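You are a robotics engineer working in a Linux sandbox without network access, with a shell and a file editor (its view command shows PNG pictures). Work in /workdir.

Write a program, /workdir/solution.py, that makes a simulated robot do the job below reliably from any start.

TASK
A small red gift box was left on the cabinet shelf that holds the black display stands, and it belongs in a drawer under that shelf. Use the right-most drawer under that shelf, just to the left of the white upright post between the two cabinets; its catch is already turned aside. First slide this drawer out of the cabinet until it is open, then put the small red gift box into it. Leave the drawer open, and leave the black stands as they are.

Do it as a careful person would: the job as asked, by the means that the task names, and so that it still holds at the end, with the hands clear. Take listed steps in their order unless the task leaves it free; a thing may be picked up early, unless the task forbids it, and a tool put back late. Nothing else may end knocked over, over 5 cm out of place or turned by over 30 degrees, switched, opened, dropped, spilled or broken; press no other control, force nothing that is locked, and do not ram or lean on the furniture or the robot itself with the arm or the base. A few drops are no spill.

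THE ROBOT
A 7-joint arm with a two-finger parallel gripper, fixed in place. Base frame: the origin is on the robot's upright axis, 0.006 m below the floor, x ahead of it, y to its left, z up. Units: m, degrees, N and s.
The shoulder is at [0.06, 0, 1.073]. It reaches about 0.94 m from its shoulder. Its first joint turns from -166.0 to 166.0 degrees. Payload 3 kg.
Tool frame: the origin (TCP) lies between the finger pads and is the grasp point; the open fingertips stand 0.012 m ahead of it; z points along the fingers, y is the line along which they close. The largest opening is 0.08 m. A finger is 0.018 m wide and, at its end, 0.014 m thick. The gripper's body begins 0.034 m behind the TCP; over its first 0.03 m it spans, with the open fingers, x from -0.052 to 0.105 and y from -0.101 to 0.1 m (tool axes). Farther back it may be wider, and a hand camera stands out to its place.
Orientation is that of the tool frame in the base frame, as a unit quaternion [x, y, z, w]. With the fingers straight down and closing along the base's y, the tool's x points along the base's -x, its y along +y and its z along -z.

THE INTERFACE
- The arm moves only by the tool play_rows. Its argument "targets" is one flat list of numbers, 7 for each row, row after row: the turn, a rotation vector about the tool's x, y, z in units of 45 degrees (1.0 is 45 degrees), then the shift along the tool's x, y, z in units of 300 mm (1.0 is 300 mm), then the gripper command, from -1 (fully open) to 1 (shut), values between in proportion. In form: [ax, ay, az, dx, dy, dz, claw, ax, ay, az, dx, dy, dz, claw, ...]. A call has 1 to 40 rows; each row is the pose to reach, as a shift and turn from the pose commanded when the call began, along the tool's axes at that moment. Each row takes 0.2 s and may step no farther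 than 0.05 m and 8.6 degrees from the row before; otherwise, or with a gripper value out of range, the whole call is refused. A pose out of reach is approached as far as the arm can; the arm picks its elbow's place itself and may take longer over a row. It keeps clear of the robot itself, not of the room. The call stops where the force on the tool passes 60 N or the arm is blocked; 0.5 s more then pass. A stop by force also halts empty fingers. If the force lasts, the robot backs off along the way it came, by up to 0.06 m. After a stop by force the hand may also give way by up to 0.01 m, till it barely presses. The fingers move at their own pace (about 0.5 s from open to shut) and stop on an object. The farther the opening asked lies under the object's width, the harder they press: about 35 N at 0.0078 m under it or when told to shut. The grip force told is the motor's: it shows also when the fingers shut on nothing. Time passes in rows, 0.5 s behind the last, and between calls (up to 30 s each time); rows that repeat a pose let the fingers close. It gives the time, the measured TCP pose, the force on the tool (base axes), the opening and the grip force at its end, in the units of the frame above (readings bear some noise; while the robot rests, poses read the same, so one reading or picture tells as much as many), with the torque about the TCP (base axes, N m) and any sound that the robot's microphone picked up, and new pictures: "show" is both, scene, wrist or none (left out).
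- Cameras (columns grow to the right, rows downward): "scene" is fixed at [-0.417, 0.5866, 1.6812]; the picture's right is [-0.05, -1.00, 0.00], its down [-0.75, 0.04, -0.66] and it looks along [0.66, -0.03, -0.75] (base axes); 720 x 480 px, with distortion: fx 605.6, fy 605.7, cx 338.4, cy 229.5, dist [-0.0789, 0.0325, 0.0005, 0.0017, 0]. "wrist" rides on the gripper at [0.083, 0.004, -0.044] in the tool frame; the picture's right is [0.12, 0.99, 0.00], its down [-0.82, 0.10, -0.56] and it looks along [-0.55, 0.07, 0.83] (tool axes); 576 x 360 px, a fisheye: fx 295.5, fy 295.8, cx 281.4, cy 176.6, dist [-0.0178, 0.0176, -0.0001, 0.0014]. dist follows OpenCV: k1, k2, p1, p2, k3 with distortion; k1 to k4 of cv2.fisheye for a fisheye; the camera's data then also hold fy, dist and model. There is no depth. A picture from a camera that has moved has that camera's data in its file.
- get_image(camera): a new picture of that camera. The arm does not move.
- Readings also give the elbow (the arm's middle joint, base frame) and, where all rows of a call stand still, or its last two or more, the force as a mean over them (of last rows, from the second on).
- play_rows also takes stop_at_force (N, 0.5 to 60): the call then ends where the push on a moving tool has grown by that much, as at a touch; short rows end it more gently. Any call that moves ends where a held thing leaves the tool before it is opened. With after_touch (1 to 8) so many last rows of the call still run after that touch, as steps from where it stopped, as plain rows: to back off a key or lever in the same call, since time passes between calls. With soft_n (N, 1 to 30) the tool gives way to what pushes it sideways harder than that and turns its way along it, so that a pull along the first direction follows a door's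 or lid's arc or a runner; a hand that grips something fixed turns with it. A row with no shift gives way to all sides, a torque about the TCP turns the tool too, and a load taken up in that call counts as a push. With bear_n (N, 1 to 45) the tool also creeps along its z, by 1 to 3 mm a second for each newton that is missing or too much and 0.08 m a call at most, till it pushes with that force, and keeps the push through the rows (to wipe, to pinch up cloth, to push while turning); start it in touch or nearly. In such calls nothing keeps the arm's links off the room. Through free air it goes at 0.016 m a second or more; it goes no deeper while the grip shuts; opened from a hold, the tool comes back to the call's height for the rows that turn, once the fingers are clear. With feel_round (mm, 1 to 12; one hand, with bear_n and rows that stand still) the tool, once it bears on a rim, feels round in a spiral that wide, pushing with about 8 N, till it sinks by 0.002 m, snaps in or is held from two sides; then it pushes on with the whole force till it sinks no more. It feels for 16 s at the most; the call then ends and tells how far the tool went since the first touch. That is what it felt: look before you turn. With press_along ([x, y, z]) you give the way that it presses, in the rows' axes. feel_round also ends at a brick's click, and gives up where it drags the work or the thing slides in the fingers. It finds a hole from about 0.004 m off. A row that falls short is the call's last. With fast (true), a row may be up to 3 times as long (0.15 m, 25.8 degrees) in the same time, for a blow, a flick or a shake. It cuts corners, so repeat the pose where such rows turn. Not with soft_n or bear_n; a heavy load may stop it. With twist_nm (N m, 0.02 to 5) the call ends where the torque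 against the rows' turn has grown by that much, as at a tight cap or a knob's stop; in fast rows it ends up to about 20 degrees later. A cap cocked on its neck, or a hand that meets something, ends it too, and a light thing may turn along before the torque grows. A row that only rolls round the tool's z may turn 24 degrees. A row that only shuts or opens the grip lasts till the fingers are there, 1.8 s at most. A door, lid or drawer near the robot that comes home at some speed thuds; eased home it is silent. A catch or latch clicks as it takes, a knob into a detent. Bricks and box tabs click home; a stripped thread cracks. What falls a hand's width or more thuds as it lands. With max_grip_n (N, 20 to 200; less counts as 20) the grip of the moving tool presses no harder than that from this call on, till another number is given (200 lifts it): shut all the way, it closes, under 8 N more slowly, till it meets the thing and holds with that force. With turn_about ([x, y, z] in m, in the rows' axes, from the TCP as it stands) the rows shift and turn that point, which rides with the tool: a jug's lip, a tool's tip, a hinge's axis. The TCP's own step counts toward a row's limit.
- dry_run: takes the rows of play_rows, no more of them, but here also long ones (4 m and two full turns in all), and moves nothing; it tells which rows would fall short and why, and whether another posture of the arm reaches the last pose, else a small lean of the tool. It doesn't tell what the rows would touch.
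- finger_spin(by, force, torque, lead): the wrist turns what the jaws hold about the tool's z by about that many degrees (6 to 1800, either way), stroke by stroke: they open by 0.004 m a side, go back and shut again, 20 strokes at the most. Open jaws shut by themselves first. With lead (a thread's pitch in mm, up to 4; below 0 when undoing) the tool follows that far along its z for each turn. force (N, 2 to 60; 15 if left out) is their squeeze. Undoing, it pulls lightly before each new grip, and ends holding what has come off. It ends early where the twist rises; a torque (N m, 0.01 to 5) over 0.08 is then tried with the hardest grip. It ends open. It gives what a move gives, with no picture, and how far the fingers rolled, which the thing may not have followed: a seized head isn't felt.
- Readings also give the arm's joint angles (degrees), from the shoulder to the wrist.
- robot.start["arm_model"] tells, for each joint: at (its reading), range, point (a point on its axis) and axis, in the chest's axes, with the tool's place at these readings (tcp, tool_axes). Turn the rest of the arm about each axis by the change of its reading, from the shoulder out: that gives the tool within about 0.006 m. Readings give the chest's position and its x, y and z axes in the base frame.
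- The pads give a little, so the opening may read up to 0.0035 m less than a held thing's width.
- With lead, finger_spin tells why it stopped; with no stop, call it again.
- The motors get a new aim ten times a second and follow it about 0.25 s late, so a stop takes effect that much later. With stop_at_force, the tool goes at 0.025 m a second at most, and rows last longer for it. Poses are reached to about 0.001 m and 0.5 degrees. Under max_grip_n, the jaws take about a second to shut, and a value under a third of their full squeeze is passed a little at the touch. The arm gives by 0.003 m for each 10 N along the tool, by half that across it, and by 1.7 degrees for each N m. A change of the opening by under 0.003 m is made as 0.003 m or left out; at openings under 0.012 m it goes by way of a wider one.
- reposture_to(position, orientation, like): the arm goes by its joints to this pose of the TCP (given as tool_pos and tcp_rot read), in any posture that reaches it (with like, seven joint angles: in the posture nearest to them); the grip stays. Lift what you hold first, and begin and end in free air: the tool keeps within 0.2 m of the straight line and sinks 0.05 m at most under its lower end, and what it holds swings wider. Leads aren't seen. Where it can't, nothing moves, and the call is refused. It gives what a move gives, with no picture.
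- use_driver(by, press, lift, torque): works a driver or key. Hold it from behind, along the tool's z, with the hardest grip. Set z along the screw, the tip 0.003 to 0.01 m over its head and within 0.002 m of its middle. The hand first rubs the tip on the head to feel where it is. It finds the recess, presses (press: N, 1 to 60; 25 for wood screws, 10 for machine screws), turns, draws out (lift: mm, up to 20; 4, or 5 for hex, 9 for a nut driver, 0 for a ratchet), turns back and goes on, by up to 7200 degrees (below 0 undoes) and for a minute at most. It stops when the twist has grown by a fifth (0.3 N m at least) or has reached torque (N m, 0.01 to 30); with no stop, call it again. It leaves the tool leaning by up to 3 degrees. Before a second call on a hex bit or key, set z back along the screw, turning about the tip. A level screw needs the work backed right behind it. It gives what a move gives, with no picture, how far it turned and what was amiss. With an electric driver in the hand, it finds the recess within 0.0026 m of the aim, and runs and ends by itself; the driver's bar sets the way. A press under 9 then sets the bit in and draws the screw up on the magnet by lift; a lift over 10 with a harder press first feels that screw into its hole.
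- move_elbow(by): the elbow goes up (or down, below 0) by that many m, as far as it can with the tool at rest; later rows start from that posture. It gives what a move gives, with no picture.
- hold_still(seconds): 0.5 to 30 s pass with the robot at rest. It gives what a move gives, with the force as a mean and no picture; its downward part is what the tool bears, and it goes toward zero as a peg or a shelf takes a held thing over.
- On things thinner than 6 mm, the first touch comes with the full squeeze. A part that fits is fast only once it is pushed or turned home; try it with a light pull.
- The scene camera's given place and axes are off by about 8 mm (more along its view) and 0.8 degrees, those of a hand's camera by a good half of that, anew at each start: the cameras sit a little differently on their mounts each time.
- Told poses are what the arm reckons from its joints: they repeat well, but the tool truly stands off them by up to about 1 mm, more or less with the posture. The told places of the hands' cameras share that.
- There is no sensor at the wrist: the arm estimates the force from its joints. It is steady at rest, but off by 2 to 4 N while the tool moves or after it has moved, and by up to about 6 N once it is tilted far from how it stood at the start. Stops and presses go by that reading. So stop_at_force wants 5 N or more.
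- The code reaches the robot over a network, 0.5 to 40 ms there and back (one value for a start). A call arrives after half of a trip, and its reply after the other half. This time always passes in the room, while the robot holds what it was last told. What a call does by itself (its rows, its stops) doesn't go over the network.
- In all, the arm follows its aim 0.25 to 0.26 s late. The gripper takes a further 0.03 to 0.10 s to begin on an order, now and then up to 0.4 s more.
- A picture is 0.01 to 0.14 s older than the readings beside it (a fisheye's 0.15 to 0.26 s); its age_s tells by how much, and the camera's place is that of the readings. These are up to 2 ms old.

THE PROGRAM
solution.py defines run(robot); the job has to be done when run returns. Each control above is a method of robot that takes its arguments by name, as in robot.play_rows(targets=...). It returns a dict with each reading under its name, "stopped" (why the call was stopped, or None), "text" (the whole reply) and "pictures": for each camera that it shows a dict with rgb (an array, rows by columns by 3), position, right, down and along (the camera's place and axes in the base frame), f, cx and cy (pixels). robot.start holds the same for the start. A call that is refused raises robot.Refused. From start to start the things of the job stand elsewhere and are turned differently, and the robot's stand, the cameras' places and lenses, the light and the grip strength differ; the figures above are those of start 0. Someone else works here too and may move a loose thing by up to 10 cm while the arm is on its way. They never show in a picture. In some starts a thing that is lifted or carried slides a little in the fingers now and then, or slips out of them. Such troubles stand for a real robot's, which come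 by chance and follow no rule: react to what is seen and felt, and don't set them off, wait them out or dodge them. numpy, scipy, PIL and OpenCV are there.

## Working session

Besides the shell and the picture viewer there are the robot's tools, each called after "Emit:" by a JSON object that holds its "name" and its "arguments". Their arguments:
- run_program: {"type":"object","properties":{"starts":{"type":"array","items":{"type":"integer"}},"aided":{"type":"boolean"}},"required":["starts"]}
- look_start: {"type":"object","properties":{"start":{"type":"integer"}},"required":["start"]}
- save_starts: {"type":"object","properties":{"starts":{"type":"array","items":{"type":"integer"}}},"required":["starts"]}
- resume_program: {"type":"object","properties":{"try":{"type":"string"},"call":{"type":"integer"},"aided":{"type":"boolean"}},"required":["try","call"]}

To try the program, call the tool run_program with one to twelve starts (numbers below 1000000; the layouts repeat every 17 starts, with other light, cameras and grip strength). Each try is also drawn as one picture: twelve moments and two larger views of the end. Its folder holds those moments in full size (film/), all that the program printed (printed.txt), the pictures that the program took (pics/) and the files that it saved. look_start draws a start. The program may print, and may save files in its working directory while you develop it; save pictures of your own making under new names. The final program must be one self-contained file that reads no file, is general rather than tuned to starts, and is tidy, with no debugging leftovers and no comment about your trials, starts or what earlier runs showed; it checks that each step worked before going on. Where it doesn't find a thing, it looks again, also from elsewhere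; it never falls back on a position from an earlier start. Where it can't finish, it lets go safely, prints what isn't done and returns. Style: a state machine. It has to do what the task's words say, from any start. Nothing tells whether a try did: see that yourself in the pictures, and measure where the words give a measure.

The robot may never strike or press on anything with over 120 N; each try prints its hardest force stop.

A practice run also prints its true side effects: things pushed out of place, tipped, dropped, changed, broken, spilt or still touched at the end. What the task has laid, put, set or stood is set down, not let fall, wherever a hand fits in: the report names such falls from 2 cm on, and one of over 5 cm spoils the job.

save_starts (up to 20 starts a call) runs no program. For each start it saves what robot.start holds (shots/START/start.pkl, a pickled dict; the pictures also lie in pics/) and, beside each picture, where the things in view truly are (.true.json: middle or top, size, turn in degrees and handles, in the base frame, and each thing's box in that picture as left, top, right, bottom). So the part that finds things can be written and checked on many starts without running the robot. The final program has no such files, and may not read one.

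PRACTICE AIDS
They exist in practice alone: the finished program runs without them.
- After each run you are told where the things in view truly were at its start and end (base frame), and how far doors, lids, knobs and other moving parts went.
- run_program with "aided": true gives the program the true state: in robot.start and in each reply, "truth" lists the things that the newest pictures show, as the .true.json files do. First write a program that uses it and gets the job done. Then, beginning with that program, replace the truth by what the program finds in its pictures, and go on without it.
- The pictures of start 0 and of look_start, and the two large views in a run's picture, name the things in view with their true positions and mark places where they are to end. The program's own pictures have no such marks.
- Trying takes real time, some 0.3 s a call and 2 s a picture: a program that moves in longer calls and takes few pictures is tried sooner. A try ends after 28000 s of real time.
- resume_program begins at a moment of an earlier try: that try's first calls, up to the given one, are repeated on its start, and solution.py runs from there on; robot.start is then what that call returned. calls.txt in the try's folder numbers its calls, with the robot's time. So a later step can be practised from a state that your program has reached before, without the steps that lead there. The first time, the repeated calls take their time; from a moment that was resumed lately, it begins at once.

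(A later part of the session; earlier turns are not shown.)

```bash
cd /workdir && cat src/00_head.py src/10_camera.py src/20_cabinet.py src/30_box.py
```

```text
"""Open the right-most drawer of the short cabinet and put the red gift box into it.

The cabinet frame has its origin in the handle of the shut drawer, x into the cabinet,
y to the left and z up. Cabinet measures are nominal: they are multiplied by the scale
that the cameras find. Lengths are in metres and angles in degrees unless noted.
"""
import itertools
from collections import Counter
from dataclasses import dataclass, replace
from enum import Enum, auto
from functools import cached_property

import cv2
import numpy as np
from scipy.spatial import cKDTree
from scipy.spatial.transform import Rotation

UP = np.array([0.0, 0.0, 1.0])


class StepFailed(Exception):
    """A step did not work; the state machine decides how to go on."""


def unit(v):
    v = np.asarray(v, float)
    return v / np.maximum(np.linalg.norm(v, axis=-1, keepdims=True), 1e-12)


def turn(axes, *degrees):
    """Rotation matrix from Euler angles."""
    angles = degrees if len(degrees) > 1 else degrees[0]
    return Rotation.from_euler(axes, angles, degrees=True).as_matrix()


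def tool_axes(yaw, pitch, roll=0.0):
    """Tool pointing along yaw and down by pitch; at roll 0 the camera is under the hand."""
    level = np.array([[0.0, 0.0, 1.0], [0.0, 1.0, 0.0], [-1.0, 0.0, 0.0]])
    return turn("ZY", yaw, pitch) @ level @ turn("z", roll)


def grid(*ranges):
    return np.array(list(itertools.product(*ranges)), float)


def robust_step(misses, priors, x, width):
    """A Gauss-Newton step on x in which misses far beyond width count for little."""
    def residuals(x):
        return np.r_[misses(x) / (2 * width), priors(x)]

    now, count = residuals(x), len(misses(x))
    jacobian = np.array([(residuals(x + 1e-4 * e) - now) / 1e-4 for e in np.eye(len(x))])
    step, weights = np.zeros(len(x)), np.ones(len(now))
    for leniency in (2, 1.5, 1, 0.7, 0.5, 0.5, 0.5):
        weights[:count] = 1 / (1 + ((now + step @ jacobian)[:count] / leniency) ** 2)
        step = -np.linalg.solve(jacobian * weights @ jacobian.T, jacobian @ (weights * now))
    return x + step


# ------------------------------------------------------------------------------ cameras

@dataclass
class View:
    """A picture with its camera. The rows of axes are right, down and along."""
    camera: str
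    rgb: np.ndarray
    usable: np.ndarray
    position: np.ndarray
    axes: np.ndarray
    focal: np.ndarray
    middle: np.ndarray
    dist: np.ndarray
    fisheye: bool

    @classmethod
    def of(cls, reply, camera):
        picture = reply["pictures"][camera]
        rgb = np.ascontiguousarray(picture["rgb"], np.uint8)
        axes = Rotation.from_matrix([picture[k] for k in ("right", "down", "along")])
        view = cls(camera, rgb, np.ones(rgb.shape[:2], np.uint8),
                   np.array(picture["position"], float), axes.as_matrix(),
                   np.array([picture["f"], picture.get("fy", picture["f"])]),
                   np.array([picture["cx"], picture["cy"]]),
                   np.array(picture.get("dist", np.zeros(5)), float),
                   picture.get("model") == "fisheye")
        if camera == "wrist":
            view._mask_hand(reply)
        return view

    def _mask_hand(self, reply):
        """Leave out the rim of the lens, the fingers and the gripper's body."""
        columns, rows = np.meshgrid(*map(np.arange, self.usable.shape[::-1]))
        self.usable[np.hypot(columns - self.middle[0], rows - self.middle[1]) > 1.03 * self.focal[0]] = 0
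        rot = Rotation.from_quat(reply["tcp_rot"]).as_matrix()
        side = reply["finger_gap"] / 2
        parts = [np.vstack([grid((-0.014, 0.014), (side - 0.004, side + 0.019), (0.016,)),
                            grid((-0.016, 0.016), (side - 0.004, side + 0.036), (-0.036,))])]
        parts += [grid((-0.01, 0.026), (y, y + 0.035), (-0.05, -0.029)) for y in (0, 0.035, 0.07)]
        for part, mirror in itertools.product(parts, (1, -1)):
            outline = self.project(reply["tool_pos"] + (part * (1, mirror, 1)) @ rot.T)
            cv2.fillConvexPoly(self.usable, cv2.convexHull(outline.astype(np.int32)), 0)

    def remounted(self, error):
        """The same picture with the camera shifted and turned (radians) in its own axes."""
        return replace(self, position=self.position + error[:3] @ self.axes,
                       axes=Rotation.from_rotvec(error[3:]).as_matrix().T @ self.axes)

    def project(self, points):
        """Pixels of base-frame points; what the lens cannot see lands far outside."""
        x, y, z = np.moveaxis((points - self.position) @ self.axes.T, -1, 0)
        d = self.dist
        if self.fisheye:
            radius = np.hypot(x, y) + 1e-12
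            angle = np.arctan2(radius, z)
            gain = angle * np.polyval([*d[::-1], 1], np.minimum(angle, 1.3) ** 2) / radius
            return np.stack([x * gain, y * gain], -1) * self.focal + self.middle
        x, y = x / np.maximum(z, 1e-4), y / np.maximum(z, 1e-4)
        r2 = x * x + y * y
        gain = np.polyval([d[4], d[1], d[0], 1], r2)
        flat = np.stack([x * gain + 2 * d[2] * x * y + d[3] * (r2 + 2 * x * x),
                         y * gain + 2 * d[3] * x * y + d[2] * (r2 + 2 * y * y)], -1)
        return np.where(r2[..., None] < 1.2, flat, 9.0) * self.focal + self.middle

    def rays(self, pixels):
        (fx, fy), (cx, cy) = self.focal, self.middle
        matrix = np.array([[fx, 0, cx], [0, fy, cy], [0, 0, 1]])
        undistort = cv2.fisheye.undistortPoints if self.fisheye else cv2.undistortPoints
        flat = undistort(np.array(pixels, float).reshape(-1, 1, 2), matrix, self.dist)[:, 0]
        return unit(np.c_[flat, np.ones(len(flat))] @ self.axes)

    @cached_property
    def light(self):
        """Brightness in the red channel, in which rust stains stay lighter than black trim."""
        return cv2.GaussianBlur(self.rgb[..., 0].astype(np.float32), (0, 0), 0.7)

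    @cached_property
    def redness(self):
        """From 0 for grey to about 255 for pure red, nearly the same in light and shade."""
        rgb = cv2.GaussianBlur(self.rgb.astype(np.float32), (0, 0), 0.7)
        return 255 * np.maximum(rgb[..., 0] - rgb[..., 1:].max(2), 0) / (rgb[..., 0] + 30)

    def shows(self, pixels):
        return sample(self.usable, pixels, cv2.INTER_NEAREST) > 0

    def trace(self, image, points, along, across, reach):
        """Look across edges, up to reach away, for the place where the image's value drops."""
        pixels = self.project(points)
        tangent, onward = (unit(self.project(points + 1e-3 * unit(step)) - pixels)
                           for step in (along, across))
        normal = tangent[:, ::-1] * (1, -1)
        normal *= np.sign((onward * normal).sum(1, keepdims=True))
        steps = np.arange(-24, 24.1, 0.5)
        probes = pixels[:, None] + steps[:, None] * normal[:, None]
        profile = np.mean([sample(image, probes + t * tangent[:, None]) for t in (-2, 0, 2)], 0)
        drop = (profile[:, :-4] - profile[:, 4:]) * self.shows(probes[:, 4:] + 3 * normal[:, None])
        steps = steps[2:-2]

        width = np.clip(reach * self.focal[0] / np.linalg.norm(points - self.position, axis=1), 2.5, 24)
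        peak = (drop >= np.roll(drop, 1, 1)) & (drop >= np.roll(drop, -1, 1))
        merit = peak * drop * np.maximum(1 - (steps / width[:, None]) ** 2, 0)
        rows, k = np.arange(len(points)), merit[:, 1:-1].argmax(1) + 1
        before, top, after = (drop[rows, k + offset] for offset in (-1, 0, 1))
        between = np.clip((after - before) / np.maximum(2 * top - before - after, 1e-6), -1, 1) / 4
        in_sight = self.shows(pixels)
        found = in_sight & (merit[rows, k] > 0) & (top > 0.12 * (profile[rows, k + 2] + 25))
        spots = pixels + normal * (steps[k] + between)[:, None]
        return Trace(in_sight.sum(), found, normal[found], spots[found])


@dataclass
class Trace:
    """Where a picture shows the edge points of a model."""
    in_sight: int
    found: np.ndarray
    normals: np.ndarray
    spots: np.ndarray

    def misses(self, pixels):
        return ((pixels[self.found] - self.spots) * self.normals).sum(1)

    def matches(self, pixels, tolerance):
        return int((np.abs(self.misses(pixels)) < tolerance).sum())


def sample(image, pixels, mode=cv2.INTER_LINEAR):
    """Image values at pixels (..., 2), zero outside the image."""
    flat = np.asarray(pixels, np.float32).reshape(-1, 2)
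    padded = np.vstack([flat, np.zeros((1024 - len(flat) % 1024, 2), np.float32)])
    values = cv2.remap(image, padded.reshape(-1, 1024, 2), None, mode)
    return values.reshape(len(padded), -1)[:len(flat)].reshape(pixels.shape[:-1] + image.shape[2:])


# -------------------------------------------------------------------------- the cabinet

HANDLE_HEIGHT, HANDLE_THICKNESS = 0.90, 0.016
TRAVEL = 0.25
SHELF_Z = 0.115
FRONT_X, FRONT_BACK_X, FRONT_HALF, FRONT_LOW, FRONT_TOP = 0.025, 0.040, 0.14, -0.062, 0.0755
TRAY_X, TRAY_BACK_X, TRAY_HALF, TRAY_FLOOR, TRAY_TOP = 0.050, 0.283, 0.116, -0.052, 0.045

# Where the low front prongs and the high back prongs of the display stands may be.
STAND_BLOCKS = np.array([[(0.085, -3, 0), (1, 3, 0.175)], [(0.125, -3, 0), (1, 3, 0.208)]])


@dataclass
class Cabinet:
    origin: np.ndarray
    yaw: float
    scale: float
    opening: float = 0.0

    @property
    def axes(self):
        return turn("z", self.yaw)

    def at(self, nominal):
        """Base-frame position of nominal cabinet coordinates."""
        return self.origin + self.scale * np.asarray(nominal, float) @ self.axes.T

    def in_drawer(self, nominal):
        """The same for coordinates that slide with the drawer."""
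        return self.at(np.asarray(nominal, float) - (self.opening, 0, 0))

    def nominal(self, points):
        return (points - self.origin) @ self.axes / self.scale

    def drawer_blocks(self):
        wall = TRAY_HALF + 0.01
        return np.array([
            [(FRONT_X, -FRONT_HALF, FRONT_LOW), (FRONT_BACK_X, FRONT_HALF, FRONT_TOP)],
            [(FRONT_BACK_X, -wall, FRONT_LOW), (TRAY_X, wall, TRAY_TOP)],
            [(FRONT_BACK_X, -wall, FRONT_LOW), (TRAY_BACK_X, -TRAY_HALF, TRAY_TOP)],
            [(FRONT_BACK_X, TRAY_HALF, FRONT_LOW), (TRAY_BACK_X, wall, TRAY_TOP)],
            [(FRONT_BACK_X, -wall, FRONT_LOW), (TRAY_BACK_X, wall, TRAY_FLOOR)],
            [(-0.003, -0.035, -0.008), (FRONT_X, 0.035, 0.008)]]) - (self.opening, 0, 0)

    def blocks(self):
        """The furniture as (low corner, high corner) blocks in nominal coordinates."""
        return np.concatenate([self.drawer_blocks(), [
            [(FRONT_X, -3, -2), (1, 3, SHELF_Z)],           # body
            [(0.013, -3, FRONT_TOP), (0.04, 3, 0.12)],      # black rail
            [(-0.008, -0.07, 0.086), (0.02, -0.03, 0.106)],  # tab of the turned catch
            [(0.006, -0.07, 0.086), (0.02, 0.012, 0.106)],  # its arm
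            [(-0.008, 0.25, -0.01), (0.03, 3, 0.106)],      # handles and catches to the left
            [(-0.008, -3, -0.01), (0.03, -0.3, 0.106)],     # and to the right
            [(0.018, -3, -2), (1, -0.139, 3)],              # post and long cabinet
            [(0.018, 0.29, 0), (1, 3, 3)],                  # glass doors
            [(0.065, -3, 0.394), (1, 3, 3)],                # upper shelf and what it holds
            [(0.0, -3, 0.66), (1, 3, 3)],                   # top frame
            [(0.3, -3, -2), (1, 3, 3)]]])                   # back wall


# ------------------------------------------------------------------------- the gift box

BOX_SIZE = np.array([0.04, 0.05, 0.10])
CORNERS = grid(*[(-0.5, 0.5)] * 3)


@dataclass
class Box:
    centre: np.ndarray
    axes: np.ndarray
    size: np.ndarray

    def at(self, fractions):
        return self.centre + (fractions * self.size) @ self.axes.T

    def distance(self, points):
        block = np.array([[-self.size / 2, self.size / 2]])
        return block_distance((points - self.centre) @ self.axes, block)

    def moved(self, pos, rot):
        return Box(pos + rot @ self.centre, rot @ self.axes, self.size)

    def seen_from(self, pos, rot):
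        return self.moved(-rot.T @ pos, rot.T)

    def upright(self):
        """The box's axis that points most nearly up, and the height along it."""
        k = np.argmax(np.abs(self.axes[2]))
        return self.axes[:, k] * np.sign(self.axes[2, k]), self.size[k]
```

```bash
cd /workdir && cat src/40_kin.py src/50_plan.py src/60_arm.py
```

```text
# --------------------------------------------------------------------------- kinematics

# Spheres (x, y, z, radius) that cover the hand without its fingers, in tool axes.
HAND_SPHERES = np.array(
    [(0, y, -0.053, 0.022) for y in np.linspace(-0.081, 0.081, 7)]
    + [(0, y, -0.082, 0.030) for y in (-0.074, -0.037, 0, 0.037, 0.074)]
    + [(0, -0.064, -0.120, 0.028), (0, 0.076, -0.108, 0.024), (0, 0, -0.130, 0.048)]
    + [(0.088, 0, -0.051, 0.022), (0.050, 0, -0.070, 0.012)]
    + [(-0.040, y, z, 0.015) for y in (-0.011, 0.011) for z in (-0.045, -0.068)])

# The robot's own stand, foot and camera mast as (low corner, high corner) in the base frame.
ROBOT_BLOCKS = np.array([
    [(-0.23, -0.16, 0.00), (0.18, 0.23, 0.745)],
    [(-0.10, -0.09, 0.70), (0.14, 0.09, 0.88)],
    [(-0.20, 0.14, 0.70), (-0.14, 0.20, 1.60)],
    [(-0.25, 0.08, 1.49), (-0.07, 0.30, 1.64)]])


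def finger_spheres(gap):
    side = gap / 2
    return np.array([(0, sign * (side + out), z, r) for sign in (-1, 1) for out, z, r in
                     ((0.007, 0.003, 0.010), (0.011, -0.012, 0.011), (0.016, -0.027, 0.012))])


def block_distance(points, blocks):
    """Signed distance from points (..., 3) to the nearest axis-aligned block."""
    columns = np.ascontiguousarray(np.moveaxis(points, -1, 0))
    nearest = np.inf
    for low, high in blocks:
        x, y, z = (np.maximum(a - column, column - b) for column, a, b in zip(columns, low, high))
        outside = np.sqrt(sum(np.maximum(beyond, 0) ** 2 for beyond in (x, y, z)))
        nearest = np.minimum(nearest, outside + np.minimum(np.maximum(np.maximum(x, y), z), 0))
    return nearest


class ArmModel:
    """Kinematics for many postures at once; joint angles are rows of radians."""

    def __init__(self, start):
        model = start["arm_model"]
        chest, origin = np.array(start["chest axes"]), np.array(start["chest position"])
        self.zero = np.radians(model["at"])
        self.low, self.high = np.radians(model["range"]).T
        self.points = origin + np.array(model["point"]) @ chest
        self.axes = unit(np.array(model["axis"]) @ chest)
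        self.tcp = origin + np.array(model["tcp"]) @ chest
        self.tool = Rotation.from_matrix((np.array(model["tool_axes"]) @ chest).T).as_matrix()
        self.shoulder = self.points[0]
        p, a = self.points, self.axes
        spheres = (
            [(0, p[0] - d * UP, 0.068) for d in (0.07, 0.14, 0.21)]
            + [(1, p[1] + d * a[1], 0.064) for d in (-0.07, 0.0, 0.07)]
            + [(1, p[1] + d * a[2], 0.064) for d in (0.09, 0.17, 0.25)]
            + [(3, p[3] + d * a[3], 0.060) for d in (-0.055, 0.055)]
            + [(4, p[4] - d * a[4], 0.060) for d in (0.30, 0.22)]
            + [(4, p[4] - d * a[4] + s * a[5], r) for d, s, r in
               ((0.16, 0.055, 0.045), (0.08, 0.09, 0.036), (0.0, 0.08, 0.052), (0.0, 0.0, 0.055))]
            + [(5, p[6] + d * a[6], 0.050) for d in (-0.085, -0.145)])
        self.links, self.centres, self.radii = (np.array(column) for column in zip(*spheres))
        self.trunk = self.links <= 1
        self.wrist = np.linalg.norm(self.centres - p[4], axis=1) < 0.15

    def _chain(self, q):
        """Rotation and shift of each link against the model's posture."""
        rot, shift = np.tile(np.eye(3), (len(q), 1, 1)), np.zeros((len(q), 3))
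        rots, shifts = [], []
        for angle, axis, point in zip((q - self.zero).T, self.axes, self.points):
            cross = np.cross(np.eye(3), axis)
            step = (np.eye(3) + np.sin(angle)[:, None, None] * cross
                    + (1 - np.cos(angle))[:, None, None] * (cross @ cross))
            shift = shift + np.einsum("nij,nj->ni", rot, point - step @ point)
            rot = rot @ step
            rots.append(rot)
            shifts.append(shift)
        return np.stack(rots, 1), np.stack(shifts, 1)

    def body(self, q):
        """TCP positions, tool axes and the centres of the arm's spheres."""
        rots, shifts = self._chain(q)
        centres = np.einsum("nkij,kj->nki", rots[:, self.links], self.centres)
        return (rots[:, 6] @ self.tcp + shifts[:, 6], rots[:, 6] @ self.tool,
                centres + shifts[:, self.links])

    def joint_room(self, q):
        """Degrees left to the nearest joint limit."""
        return np.degrees(np.minimum(q - self.low, self.high - q).min(-1))

    def solve(self, pos, rot, seeds, rounds=30):
        """Damped least-squares inverse kinematics; also tells which postures arrived."""
        q = np.array(seeds, float)
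        for _ in range(rounds):
            rots, shifts = self._chain(q)
            tcp = rots[:, 6] @ self.tcp + shifts[:, 6]
            twist = Rotation.from_matrix(rot @ (rots[:, 6] @ self.tool).transpose(0, 2, 1))
            error = np.hstack([pos - tcp, 0.3 * twist.as_rotvec()])
            arrived = np.linalg.norm(error, axis=1) < 5e-4
            if arrived.all():
                break
            axes = np.einsum("nkij,kj->nki", rots, self.axes)
            points = np.einsum("nkij,kj->nki", rots, self.points) + shifts
            jac_t = np.concatenate([np.cross(axes, tcp[:, None] - points), 0.3 * axes], 2)
            normal = jac_t.transpose(0, 2, 1) @ jac_t + 2e-4 * np.eye(6)
            step = (jac_t @ np.linalg.solve(normal, error[..., None]))[..., 0]
            step /= np.maximum(1, np.abs(step).max(1, keepdims=True) / 0.4)
            q = np.clip(q + step, self.low, self.high)
        return q, arrived


# ----------------------------------------------------------------------------- planning

OPEN = 0.08
HANDLE_GAP = 0.04
APPROACH = 0.08
LINK_MARGIN = 0.02
TRANSIT_MARGIN = 0.025


@dataclass
class Room:
    """What is known to be in the way."""
    cabinet: Cabinet = None
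    box: Box = None
    on_shelf: cKDTree = None
    in_tray: cKDTree = None
    doubt: float = 0.0
    assume_stands: bool = True

    def distance(self, points):
        nearest = np.full(points.shape[:-1], 0.15)
        if self.cabinet:
            blocks = [*self.cabinet.blocks(), *(STAND_BLOCKS if self.assume_stands else [])]
            nearest = block_distance(self.cabinet.nominal(points), blocks) * self.cabinet.scale
        if self.box:
            nearest = np.minimum(nearest, self.box.distance(points))
        for things in (self.on_shelf, self.in_tray):
            if things is not None:
                nearest = np.minimum(nearest, things.query(points, distance_upper_bound=0.12)[0])
        return nearest - self.doubt

    def around(self, pos, rot, spheres):
        """Least room left around spheres that ride on the tool, for poses of any shape."""
        centres = pos[..., None, :] + spheres[:, :3] @ np.swapaxes(rot, -1, -2)
        return (self.distance(centres) - spheres[:, 3]).min(-1)


def hand_spheres(gap):
    return np.vstack([HAND_SPHERES, finger_spheres(gap)])


def tightness(room):
    """Cost of passing something this closely; infinite where it would touch."""
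    return np.where(room > 0.001, 6 * np.exp(-np.maximum(room, 0) / 0.007), np.inf)


def subdivide(pos, rot, parts):
    """Poses along the straight legs between waypoints, shaped (candidates, waypoints, ...)."""
    positions, rotations = [pos[:, 0]], [rot[:, 0]]
    for k in range(pos.shape[1] - 1):
        swing = Rotation.from_matrix(rot[:, k + 1] @ rot[:, k].transpose(0, 2, 1)).as_rotvec()
        for t in np.arange(1, parts + 1) / parts:
            positions.append(pos[:, k] + t * (pos[:, k + 1] - pos[:, k]))
            rotations.append(Rotation.from_rotvec(t * swing).as_matrix() @ rot[:, k])
    return np.stack(positions, 1), np.stack(rotations, 1)


class Planner:
    """Finds postures and joint routes that keep the arm off the room and off itself."""

    def __init__(self, model, room):
        self.model, self.room = model, room
        self.random = np.random.default_rng(0)

    def link_room(self, q):
        """Room beyond the margin between the links and the room, and within the robot."""
        m = self.model
        pos, rot, links = m.body(q)
        hand = pos[:, None] + HAND_SPHERES[:, :3] @ rot.transpose(0, 2, 1)
        centres = np.concatenate([links, hand], 1)
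        radii = np.r_[m.radii, HAND_SPHERES[:, 3]]
        outer, far = (np.r_[part, np.ones(len(HAND_SPHERES), bool)] for part in (~m.trunk, m.wrist))
        apart = np.linalg.norm(centres[:, far, None] - links[:, None, m.trunk], axis=-1)
        return np.min([
            (self.room.distance(links[:, ~m.trunk]) - m.radii[~m.trunk]).min(1),
            (block_distance(centres[:, outer], ROBOT_BLOCKS) - radii[outer]).min(1),
            (apart - radii[far, None] - m.radii[m.trunk]).min((1, 2))], 0) - LINK_MARGIN

    def choose(self, pos, rot, cost, q_now, seeds=10, keep=40):
        """Pick the best of the candidate tool paths that the arm can follow.

        Returns its poses and its first posture. With one seed the path has to
        begin from the present posture.
        """
        order = np.argsort(cost)[:np.isfinite(cost).sum()]
        for first in range(0, min(len(order), 8 * keep), keep):
            picks = np.repeat(order[first:first + keep], seeds)
            q = self._seeds(pos[picks, 0])
            q[::seeds] = q_now
            q_first, effort = self._follow(*subdivide(pos[picks], rot[picks], 4), q)
            total = cost[picks] + effort + 0.25 * np.linalg.norm(q_first - q_now, axis=1)
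            if np.isfinite(total).any():
                best = np.argmin(total)
                return list(zip(pos[picks[best]], rot[picks[best]])), q_first[best]
        raise StepFailed("the arm has no free way there")

    def _seeds(self, targets):
        spread = self.random.uniform(-1, 1, (len(targets), 7)) * [50, 30, 50, 20, 140, 45, 150]
        q = np.radians([0, 10, 0, 120, 0, 55, -45] + spread)
        away = targets - self.model.shoulder
        q[:, 0] += np.arctan2(away[:, 1], away[:, 0])
        return q

    def _follow(self, pos, rot, seeds):
        """First postures of the paths, and a cost that is infinite where one cannot be followed."""
        m = self.model
        q_first, arrived = m.solve(pos[:, 0], rot[:, 0], seeds, 40)
        alive = np.flatnonzero(arrived)
        q, worst = q_first[alive], np.zeros(len(alive))
        for k in range(pos.shape[1]):
            if not len(alive):
                break
            before = q
            q, arrived = m.solve(pos[alive, k], rot[alive, k], before, 10)
            jump = np.degrees(np.abs(q - before)[:, :6].max(1))
            joints, links = m.joint_room(q), self.link_room(q)
            worst = np.maximum(worst, 3 * np.exp(-joints / 12) + np.exp(-np.abs(links) / 0.02)
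                               + (jump / 25) ** 2 + 0.4 * q[:, 2] ** 2)
            good = arrived & (jump < 30) & (joints > 8) & (links > 0)
            alive, q, worst = alive[good], q[good], worst[good]
        effort = np.full(len(pos), np.inf)
        effort[alive] = worst
        return q_first, effort

    def _room_at(self, q, spheres):
        pos, rot, _ = self.model.body(q)
        return np.minimum(self.link_room(q), self.room.around(pos, rot, spheres))

    def route(self, q_from, q_to, spheres):
        """Postures that lead to q_to along straight lines in joint space (RRT-Connect)."""
        ends = np.array([q_from, q_to])
        end_room = self._room_at(ends, spheres)

        def advance(a, b):
            """The farthest free posture on the way from a to b: b itself if all is free."""
            q = np.linspace(a, b, int(np.abs(b - a).max() / 0.03) + 2)
            from_ends = np.linalg.norm(q[:, None] - ends, axis=-1)
            needed = np.minimum((end_room - 0.003 + 0.02 * from_ends).min(1), TRANSIT_MARGIN)
            blocked = self._room_at(q, spheres) < needed
            return q[int(0.8 * np.argmax(blocked))] if blocked.any() else b

        def grow(tree, aim):
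            path = min(tree, key=lambda path: np.linalg.norm(path[-1] - aim))
            tree.append(path + [advance(path[-1], aim)])
            return tree[-1][-1]

        trees = [[[q_from]], [[q_to]]]
        tip = q_to
        for attempt in range(1500):
            tree = trees[attempt % 2]
            if grow(tree, tip) is tip:
                break
            aim = tree[self.random.integers(len(tree))][-1] + self.random.normal(0, 0.3, 7)
            tip = grow(tree, np.clip(aim, self.model.low + 0.15, self.model.high - 0.15))
        else:
            raise StepFailed("no free route between two postures")
        ahead, corners = trees[0][-1][1:] + trees[1][-1][-2::-1], [q_from]
        while ahead:
            skip = next((k for k in range(len(ahead) - 1, 0, -1)
                         if advance(corners[-1], ahead[k]) is ahead[k]), 0)
            corners.append(ahead[skip])
            ahead = ahead[skip + 1:]
        return corners[1:]


def view_paths(room, eye, target, sweep, camera_pos, camera_axes):
    """Paths that aim the wrist camera at a target from about that eye, then shift it by sweep."""
    paths = []
    for roll, *shift in grid((0, -25, 25, -60, 60), *[(0, -0.05, 0.05)] * 2, (0, 0.05, 0.1)):
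        along = unit(target - eye - shift)
        right = unit(np.cross(UP, along))
        rot = np.c_[right, np.cross(along, right), along] @ turn("z", roll) @ camera_axes
        pos = eye + shift - rot @ camera_pos
        paths.append(([pos, pos + sweep], [rot, rot], abs(roll) / 60 + 20 * np.linalg.norm(shift)))
    pos, rot, cost = (np.array(column) for column in zip(*paths))
    clear = room.around(*subdivide(pos, rot, 4), hand_spheres(OPEN)).min(1)
    return pos, rot, cost + tightness(clear - 0.02)


def handle_pulls(room):
    """Paths (before the handle, at it, pulled out) that pinch the bar from above and below."""
    cabinet = room.cabinet
    stops = [end for end in (TRAVEL, 0.19, 0.16, 0.13, 0.11) if end > cabinet.opening + 0.005]
    options = grid(range(-40, 41, 10), (0, 6, 12), (-90, 90), stops)
    rot = np.array([cabinet.axes @ tool_axes(*option[:3]) for option in options])
    grip = np.tile(cabinet.in_drawer((0, 0, 0)), (len(rot), 1))
    end = cabinet.at(-options[:, 3:] * (1, 0, 0))
    pos = np.stack([grip - 0.06 * rot[:, :, 2], grip, end, end - 0.028 * cabinet.axes[:, 0]], 1)
    cost = 0.5 * tightness(room.around(grip, rot, hand_spheres(HANDLE_GAP)))
    cost += (options[:, 0] / 50) ** 2 + np.where(options[:, 3] < TRAVEL, 8 - 25 * options[:, 3], 0)
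    return pos, np.repeat(rot[:, None], 4, 1), cost


def front_pulls(room):
    """Paths (above, behind the front panel, pulled out) that draw the drawer with shut fingers."""
    cabinet = room.cabinet
    options = grid((-0.04, 0, 0.04), (80, 90), (0, 180))
    rot = np.array([cabinet.axes @ tool_axes(0, pitch, roll) for _, pitch, roll in options])
    behind = cabinet.in_drawer([(FRONT_BACK_X + 0.026, y, FRONT_TOP - 0.004) for y in options[:, 0]])
    end = behind - (TRAVEL - cabinet.opening + 0.02) * cabinet.scale * cabinet.axes[:, 0]
    pos = np.stack([behind + 0.07 * UP, behind, end, end + 0.07 * UP], 1)
    cost = tightness(room.around(behind, rot, hand_spheres(0.02))) + 5 * np.abs(options[:, 0])
    return pos, np.repeat(rot[:, None], 4, 1), cost


def box_grips(room):
    """Grips from above on two opposite faces: positions, tool axes and costs."""
    box = room.box
    up, height = box.upright()
    grips = []
    for k, sign in itertools.product(range(3), (1, -1)):
        across, width = sign * box.axes[:, k], box.size[k]
        if abs(across @ up) > 0.5 or width > OPEN - 0.012:
            continue
        for lean, depth in grid(range(-50, 51, 5), (0.020, 0.014)):
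            along = Rotation.from_rotvec(np.radians(lean) * across).apply(-up)
            grips.append((box.centre + (height / 2 - depth) * up,
                          np.c_[np.cross(across, along), across, along],
                          150 * (0.02 - depth) + 20 * width))
    pos, rot, cost = (np.array(column) for column in zip(*grips))
    way_in = pos[:, None] - np.linspace(0, 0.08, 5)[:, None] * rot[:, None, :, 2]
    others = replace(room, box=None).around(way_in, rot[:, None], hand_spheres(OPEN)).min(1)
    palm = Room(box=box).around(pos, rot, HAND_SPHERES)
    camera_on_top = rot[:, 2, 0] > 0
    return pos, rot, cost + tightness(others) + 0.1 * tightness(palm + 0.002) + 0.5 * camera_on_top


def carries(room, pos, rot, held, count):
    """The best paths (lifted, aside, past the shelf's edge, over the spot, down) for a held box."""
    cabinet, room = room.cabinet, replace(room, box=None)
    box = held.moved(pos, rot)
    up, height = box.upright()
    righted = Rotation.align_vectors(UP, up)[0].as_matrix() @ rot
    spots = grid(np.arange(0.09, 0.225, 0.01), np.arange(-0.08, 0.085, 0.01), (TRAY_FLOOR,))
    spots = cabinet.in_drawer(spots) + height / 2 * UP
    spots = spots[room.distance(spots + (0.03 - height / 2) * UP) > 0.5 * box.size.min() + 0.003]
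    spins = np.arange(-120, 121, 10)
    end_rot = np.tile([turn("z", spin) @ righted for spin in spins], (len(spots), 1, 1))
    end = np.repeat(spots, len(spins), 0) - end_rot @ held.centre
    cost = (tightness(room.around(end, end_rot, hand_spheres(0.07)))
            + tightness(room.around(end + 0.025 * UP, end_rot, box_spheres(held)))
            + np.tile(np.abs(spins), len(spots)) / 300).reshape(len(spots), len(spins))
    if not np.isfinite(cost).any():
        return np.zeros((0, 6, 3)), np.zeros((0, 6, 3, 3)), np.zeros(0)
    best = cost.argmin(0) * len(spins) + np.arange(len(spins))
    best = best[np.argsort(cost.min(0))[:count]]
    end, end_rot, cost = end[best], end_rot[best], cost.ravel()[best]

    x, y, z = cabinet.nominal(box.centre)
    bottom = cabinet.nominal(box.at(CORNERS))[:, 2].min()
    ground = SHELF_Z if x > -0.04 and z > SHELF_Z else TRAY_FLOOR
    paths = []
    for clearance, share in grid((0.035, 0.07), (1.0, 0.5, 0.0)):
        detour = (min(0, -0.045 - x), share * (np.clip(y, -0.07, 0.07) - y),
                  max(0, ground + clearance - bottom))
        lifted, aside, out = pos + cabinet.scale * np.triu([detour] * 3)[::-1] @ cabinet.axes.T
        for spot, spot_rot, spot_cost in zip(end, end_rot, cost):
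            paths.append(([pos, lifted, aside, out, np.r_[spot[:2], lifted[2]], spot],
                          [rot] * 4 + [spot_rot] * 2, spot_cost + 30 * clearance - share))
    way, way_rot, cost = (np.array(column) for column in zip(*paths))
    fine, fine_rot = (part[:, 4:-1] for part in subdivide(way, way_rot, 4))
    hand = room.around(fine, fine_rot, hand_spheres(0.055)).min(1)
    load = replace(room, assume_stands=False).around(fine, fine_rot, box_spheres(held)).min(1)
    return way, way_rot, cost + 0.5 * tightness(np.minimum(hand, load))


def pick_and_place(room):
    """Paths from before a grip on the box, through the grip, to its place in the drawer."""
    paths = []
    grip, grip_rot, grip_cost = box_grips(room)
    for k in np.argsort(grip_cost)[:min(24, np.isfinite(grip_cost).sum())]:
        pos, rot = grip[k], grip_rot[k]
        for way, way_rot, cost in zip(*carries(room, pos, rot, room.box.seen_from(pos, rot), 3)):
            paths.append(([pos - APPROACH * rot[:, 2], *way], [rot, *way_rot], grip_cost[k] + cost))
    if not paths:
        raise StepFailed("the hand has no room to take the box and set it down")
    return [np.array(column) for column in zip(*paths)]


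def box_spheres(held):
    """Points on a held box, as spheres of no size in tool axes."""
    points = held.at(grid(*[(-0.5, 0, 0.5)] * 3))
    return np.c_[points, np.zeros(len(points))]


# ------------------------------------------------------------------------------- motion

class Arm:
    """The robot's controls in terms of base-frame poses, with its latest readings."""

    ROW_S, ROW_DEGREES, MAX_ROWS = 0.2, 5.0, 40

    def __init__(self, robot, planner):
        self.robot, self.planner = robot, planner
        self._read(robot.start)
        self.claw = 1 - 2 * min(self.gap / OPEN, 1)

    def _read(self, reply):
        self.pos = np.array(reply["tool_pos"])
        self.rot = Rotation.from_quat(reply["tcp_rot"]).as_matrix()
        self.q = np.radians(reply["joint angles"])
        self.gap, self.squeeze = reply["finger_gap"], reply["gripper_force"]
        self.force = np.array(reply["ft_force"])
        return reply

    def _rows(self, swing, shift, fractions, **options):
        targets = [float(value) for t in fractions
                   for value in (*(t * swing / 45), *(t * shift / 0.3), self.claw)]
        return self._read(self.robot.play_rows(targets=targets, **options))

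    def rest(self, rows=1, **options):
        return self._rows(np.zeros(3), np.zeros(3), [0] * rows, **options)

    def grip(self, gap, **options):
        self.claw = float(np.clip(1 - 2 * gap / OPEN, -1, 1))
        self.rest(3, **options)

    def picture(self, camera="wrist"):
        """A picture taken at rest, so that it agrees with the readings."""
        return View.of(self.rest(show=camera), camera)

    def line(self, pos, rot=None, speed=0.1, **options):
        """Move the tool straight; returns why the robot stopped early, or None."""
        rot = self.rot if rot is None else rot
        for _ in range(4):
            shift = self.rot.T @ (pos - self.pos)
            swing = Rotation.from_matrix(self.rot.T @ rot).as_rotvec(degrees=True)
            rows = int(max(np.linalg.norm(shift) / (speed * self.ROW_S),
                           np.linalg.norm(swing) / self.ROW_DEGREES)) + 1
            fractions = np.arange(1, rows + 1)[:self.MAX_ROWS] / rows
            stopped = self._rows(swing, shift, fractions, **options)["stopped"]
            if stopped or rows <= self.MAX_ROWS:
                return stopped
        return "the tool does not arrive"

    def free_line(self, pos, rot=None, speed=0.1, **options):
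        """A straight move on which nothing should be met."""
        stopped = self.line(pos, rot, speed, **options)
        if stopped:
            raise StepFailed(f"a move was stopped: {stopped}")

    def travel(self, q_goal):
        """Go to a posture with an empty hand, along a checked route."""
        for corner in self.planner.route(self.q, q_goal, hand_spheres(self.gap)):
            self._reposture(corner)

    def _reposture(self, q, splits=3):
        if np.abs(q - self.q).max() < np.radians(70) or not splits:
            pos, rot, _ = self.planner.model.body(q[None])
            try:
                reply = self._read(self.robot.reposture_to(
                    position=pos[0].tolist(), like=np.degrees(q).tolist(),
                    orientation=Rotation.from_matrix(rot[0]).as_quat().tolist()))
            except self.robot.Refused:
                if not splits:
                    raise
            else:
                if reply["stopped"]:
                    raise StepFailed(f"a move was stopped: {reply['stopped']}")
                return
        self._reposture((self.q + q) / 2, splits - 1)
        self._reposture(q, splits - 1)
```

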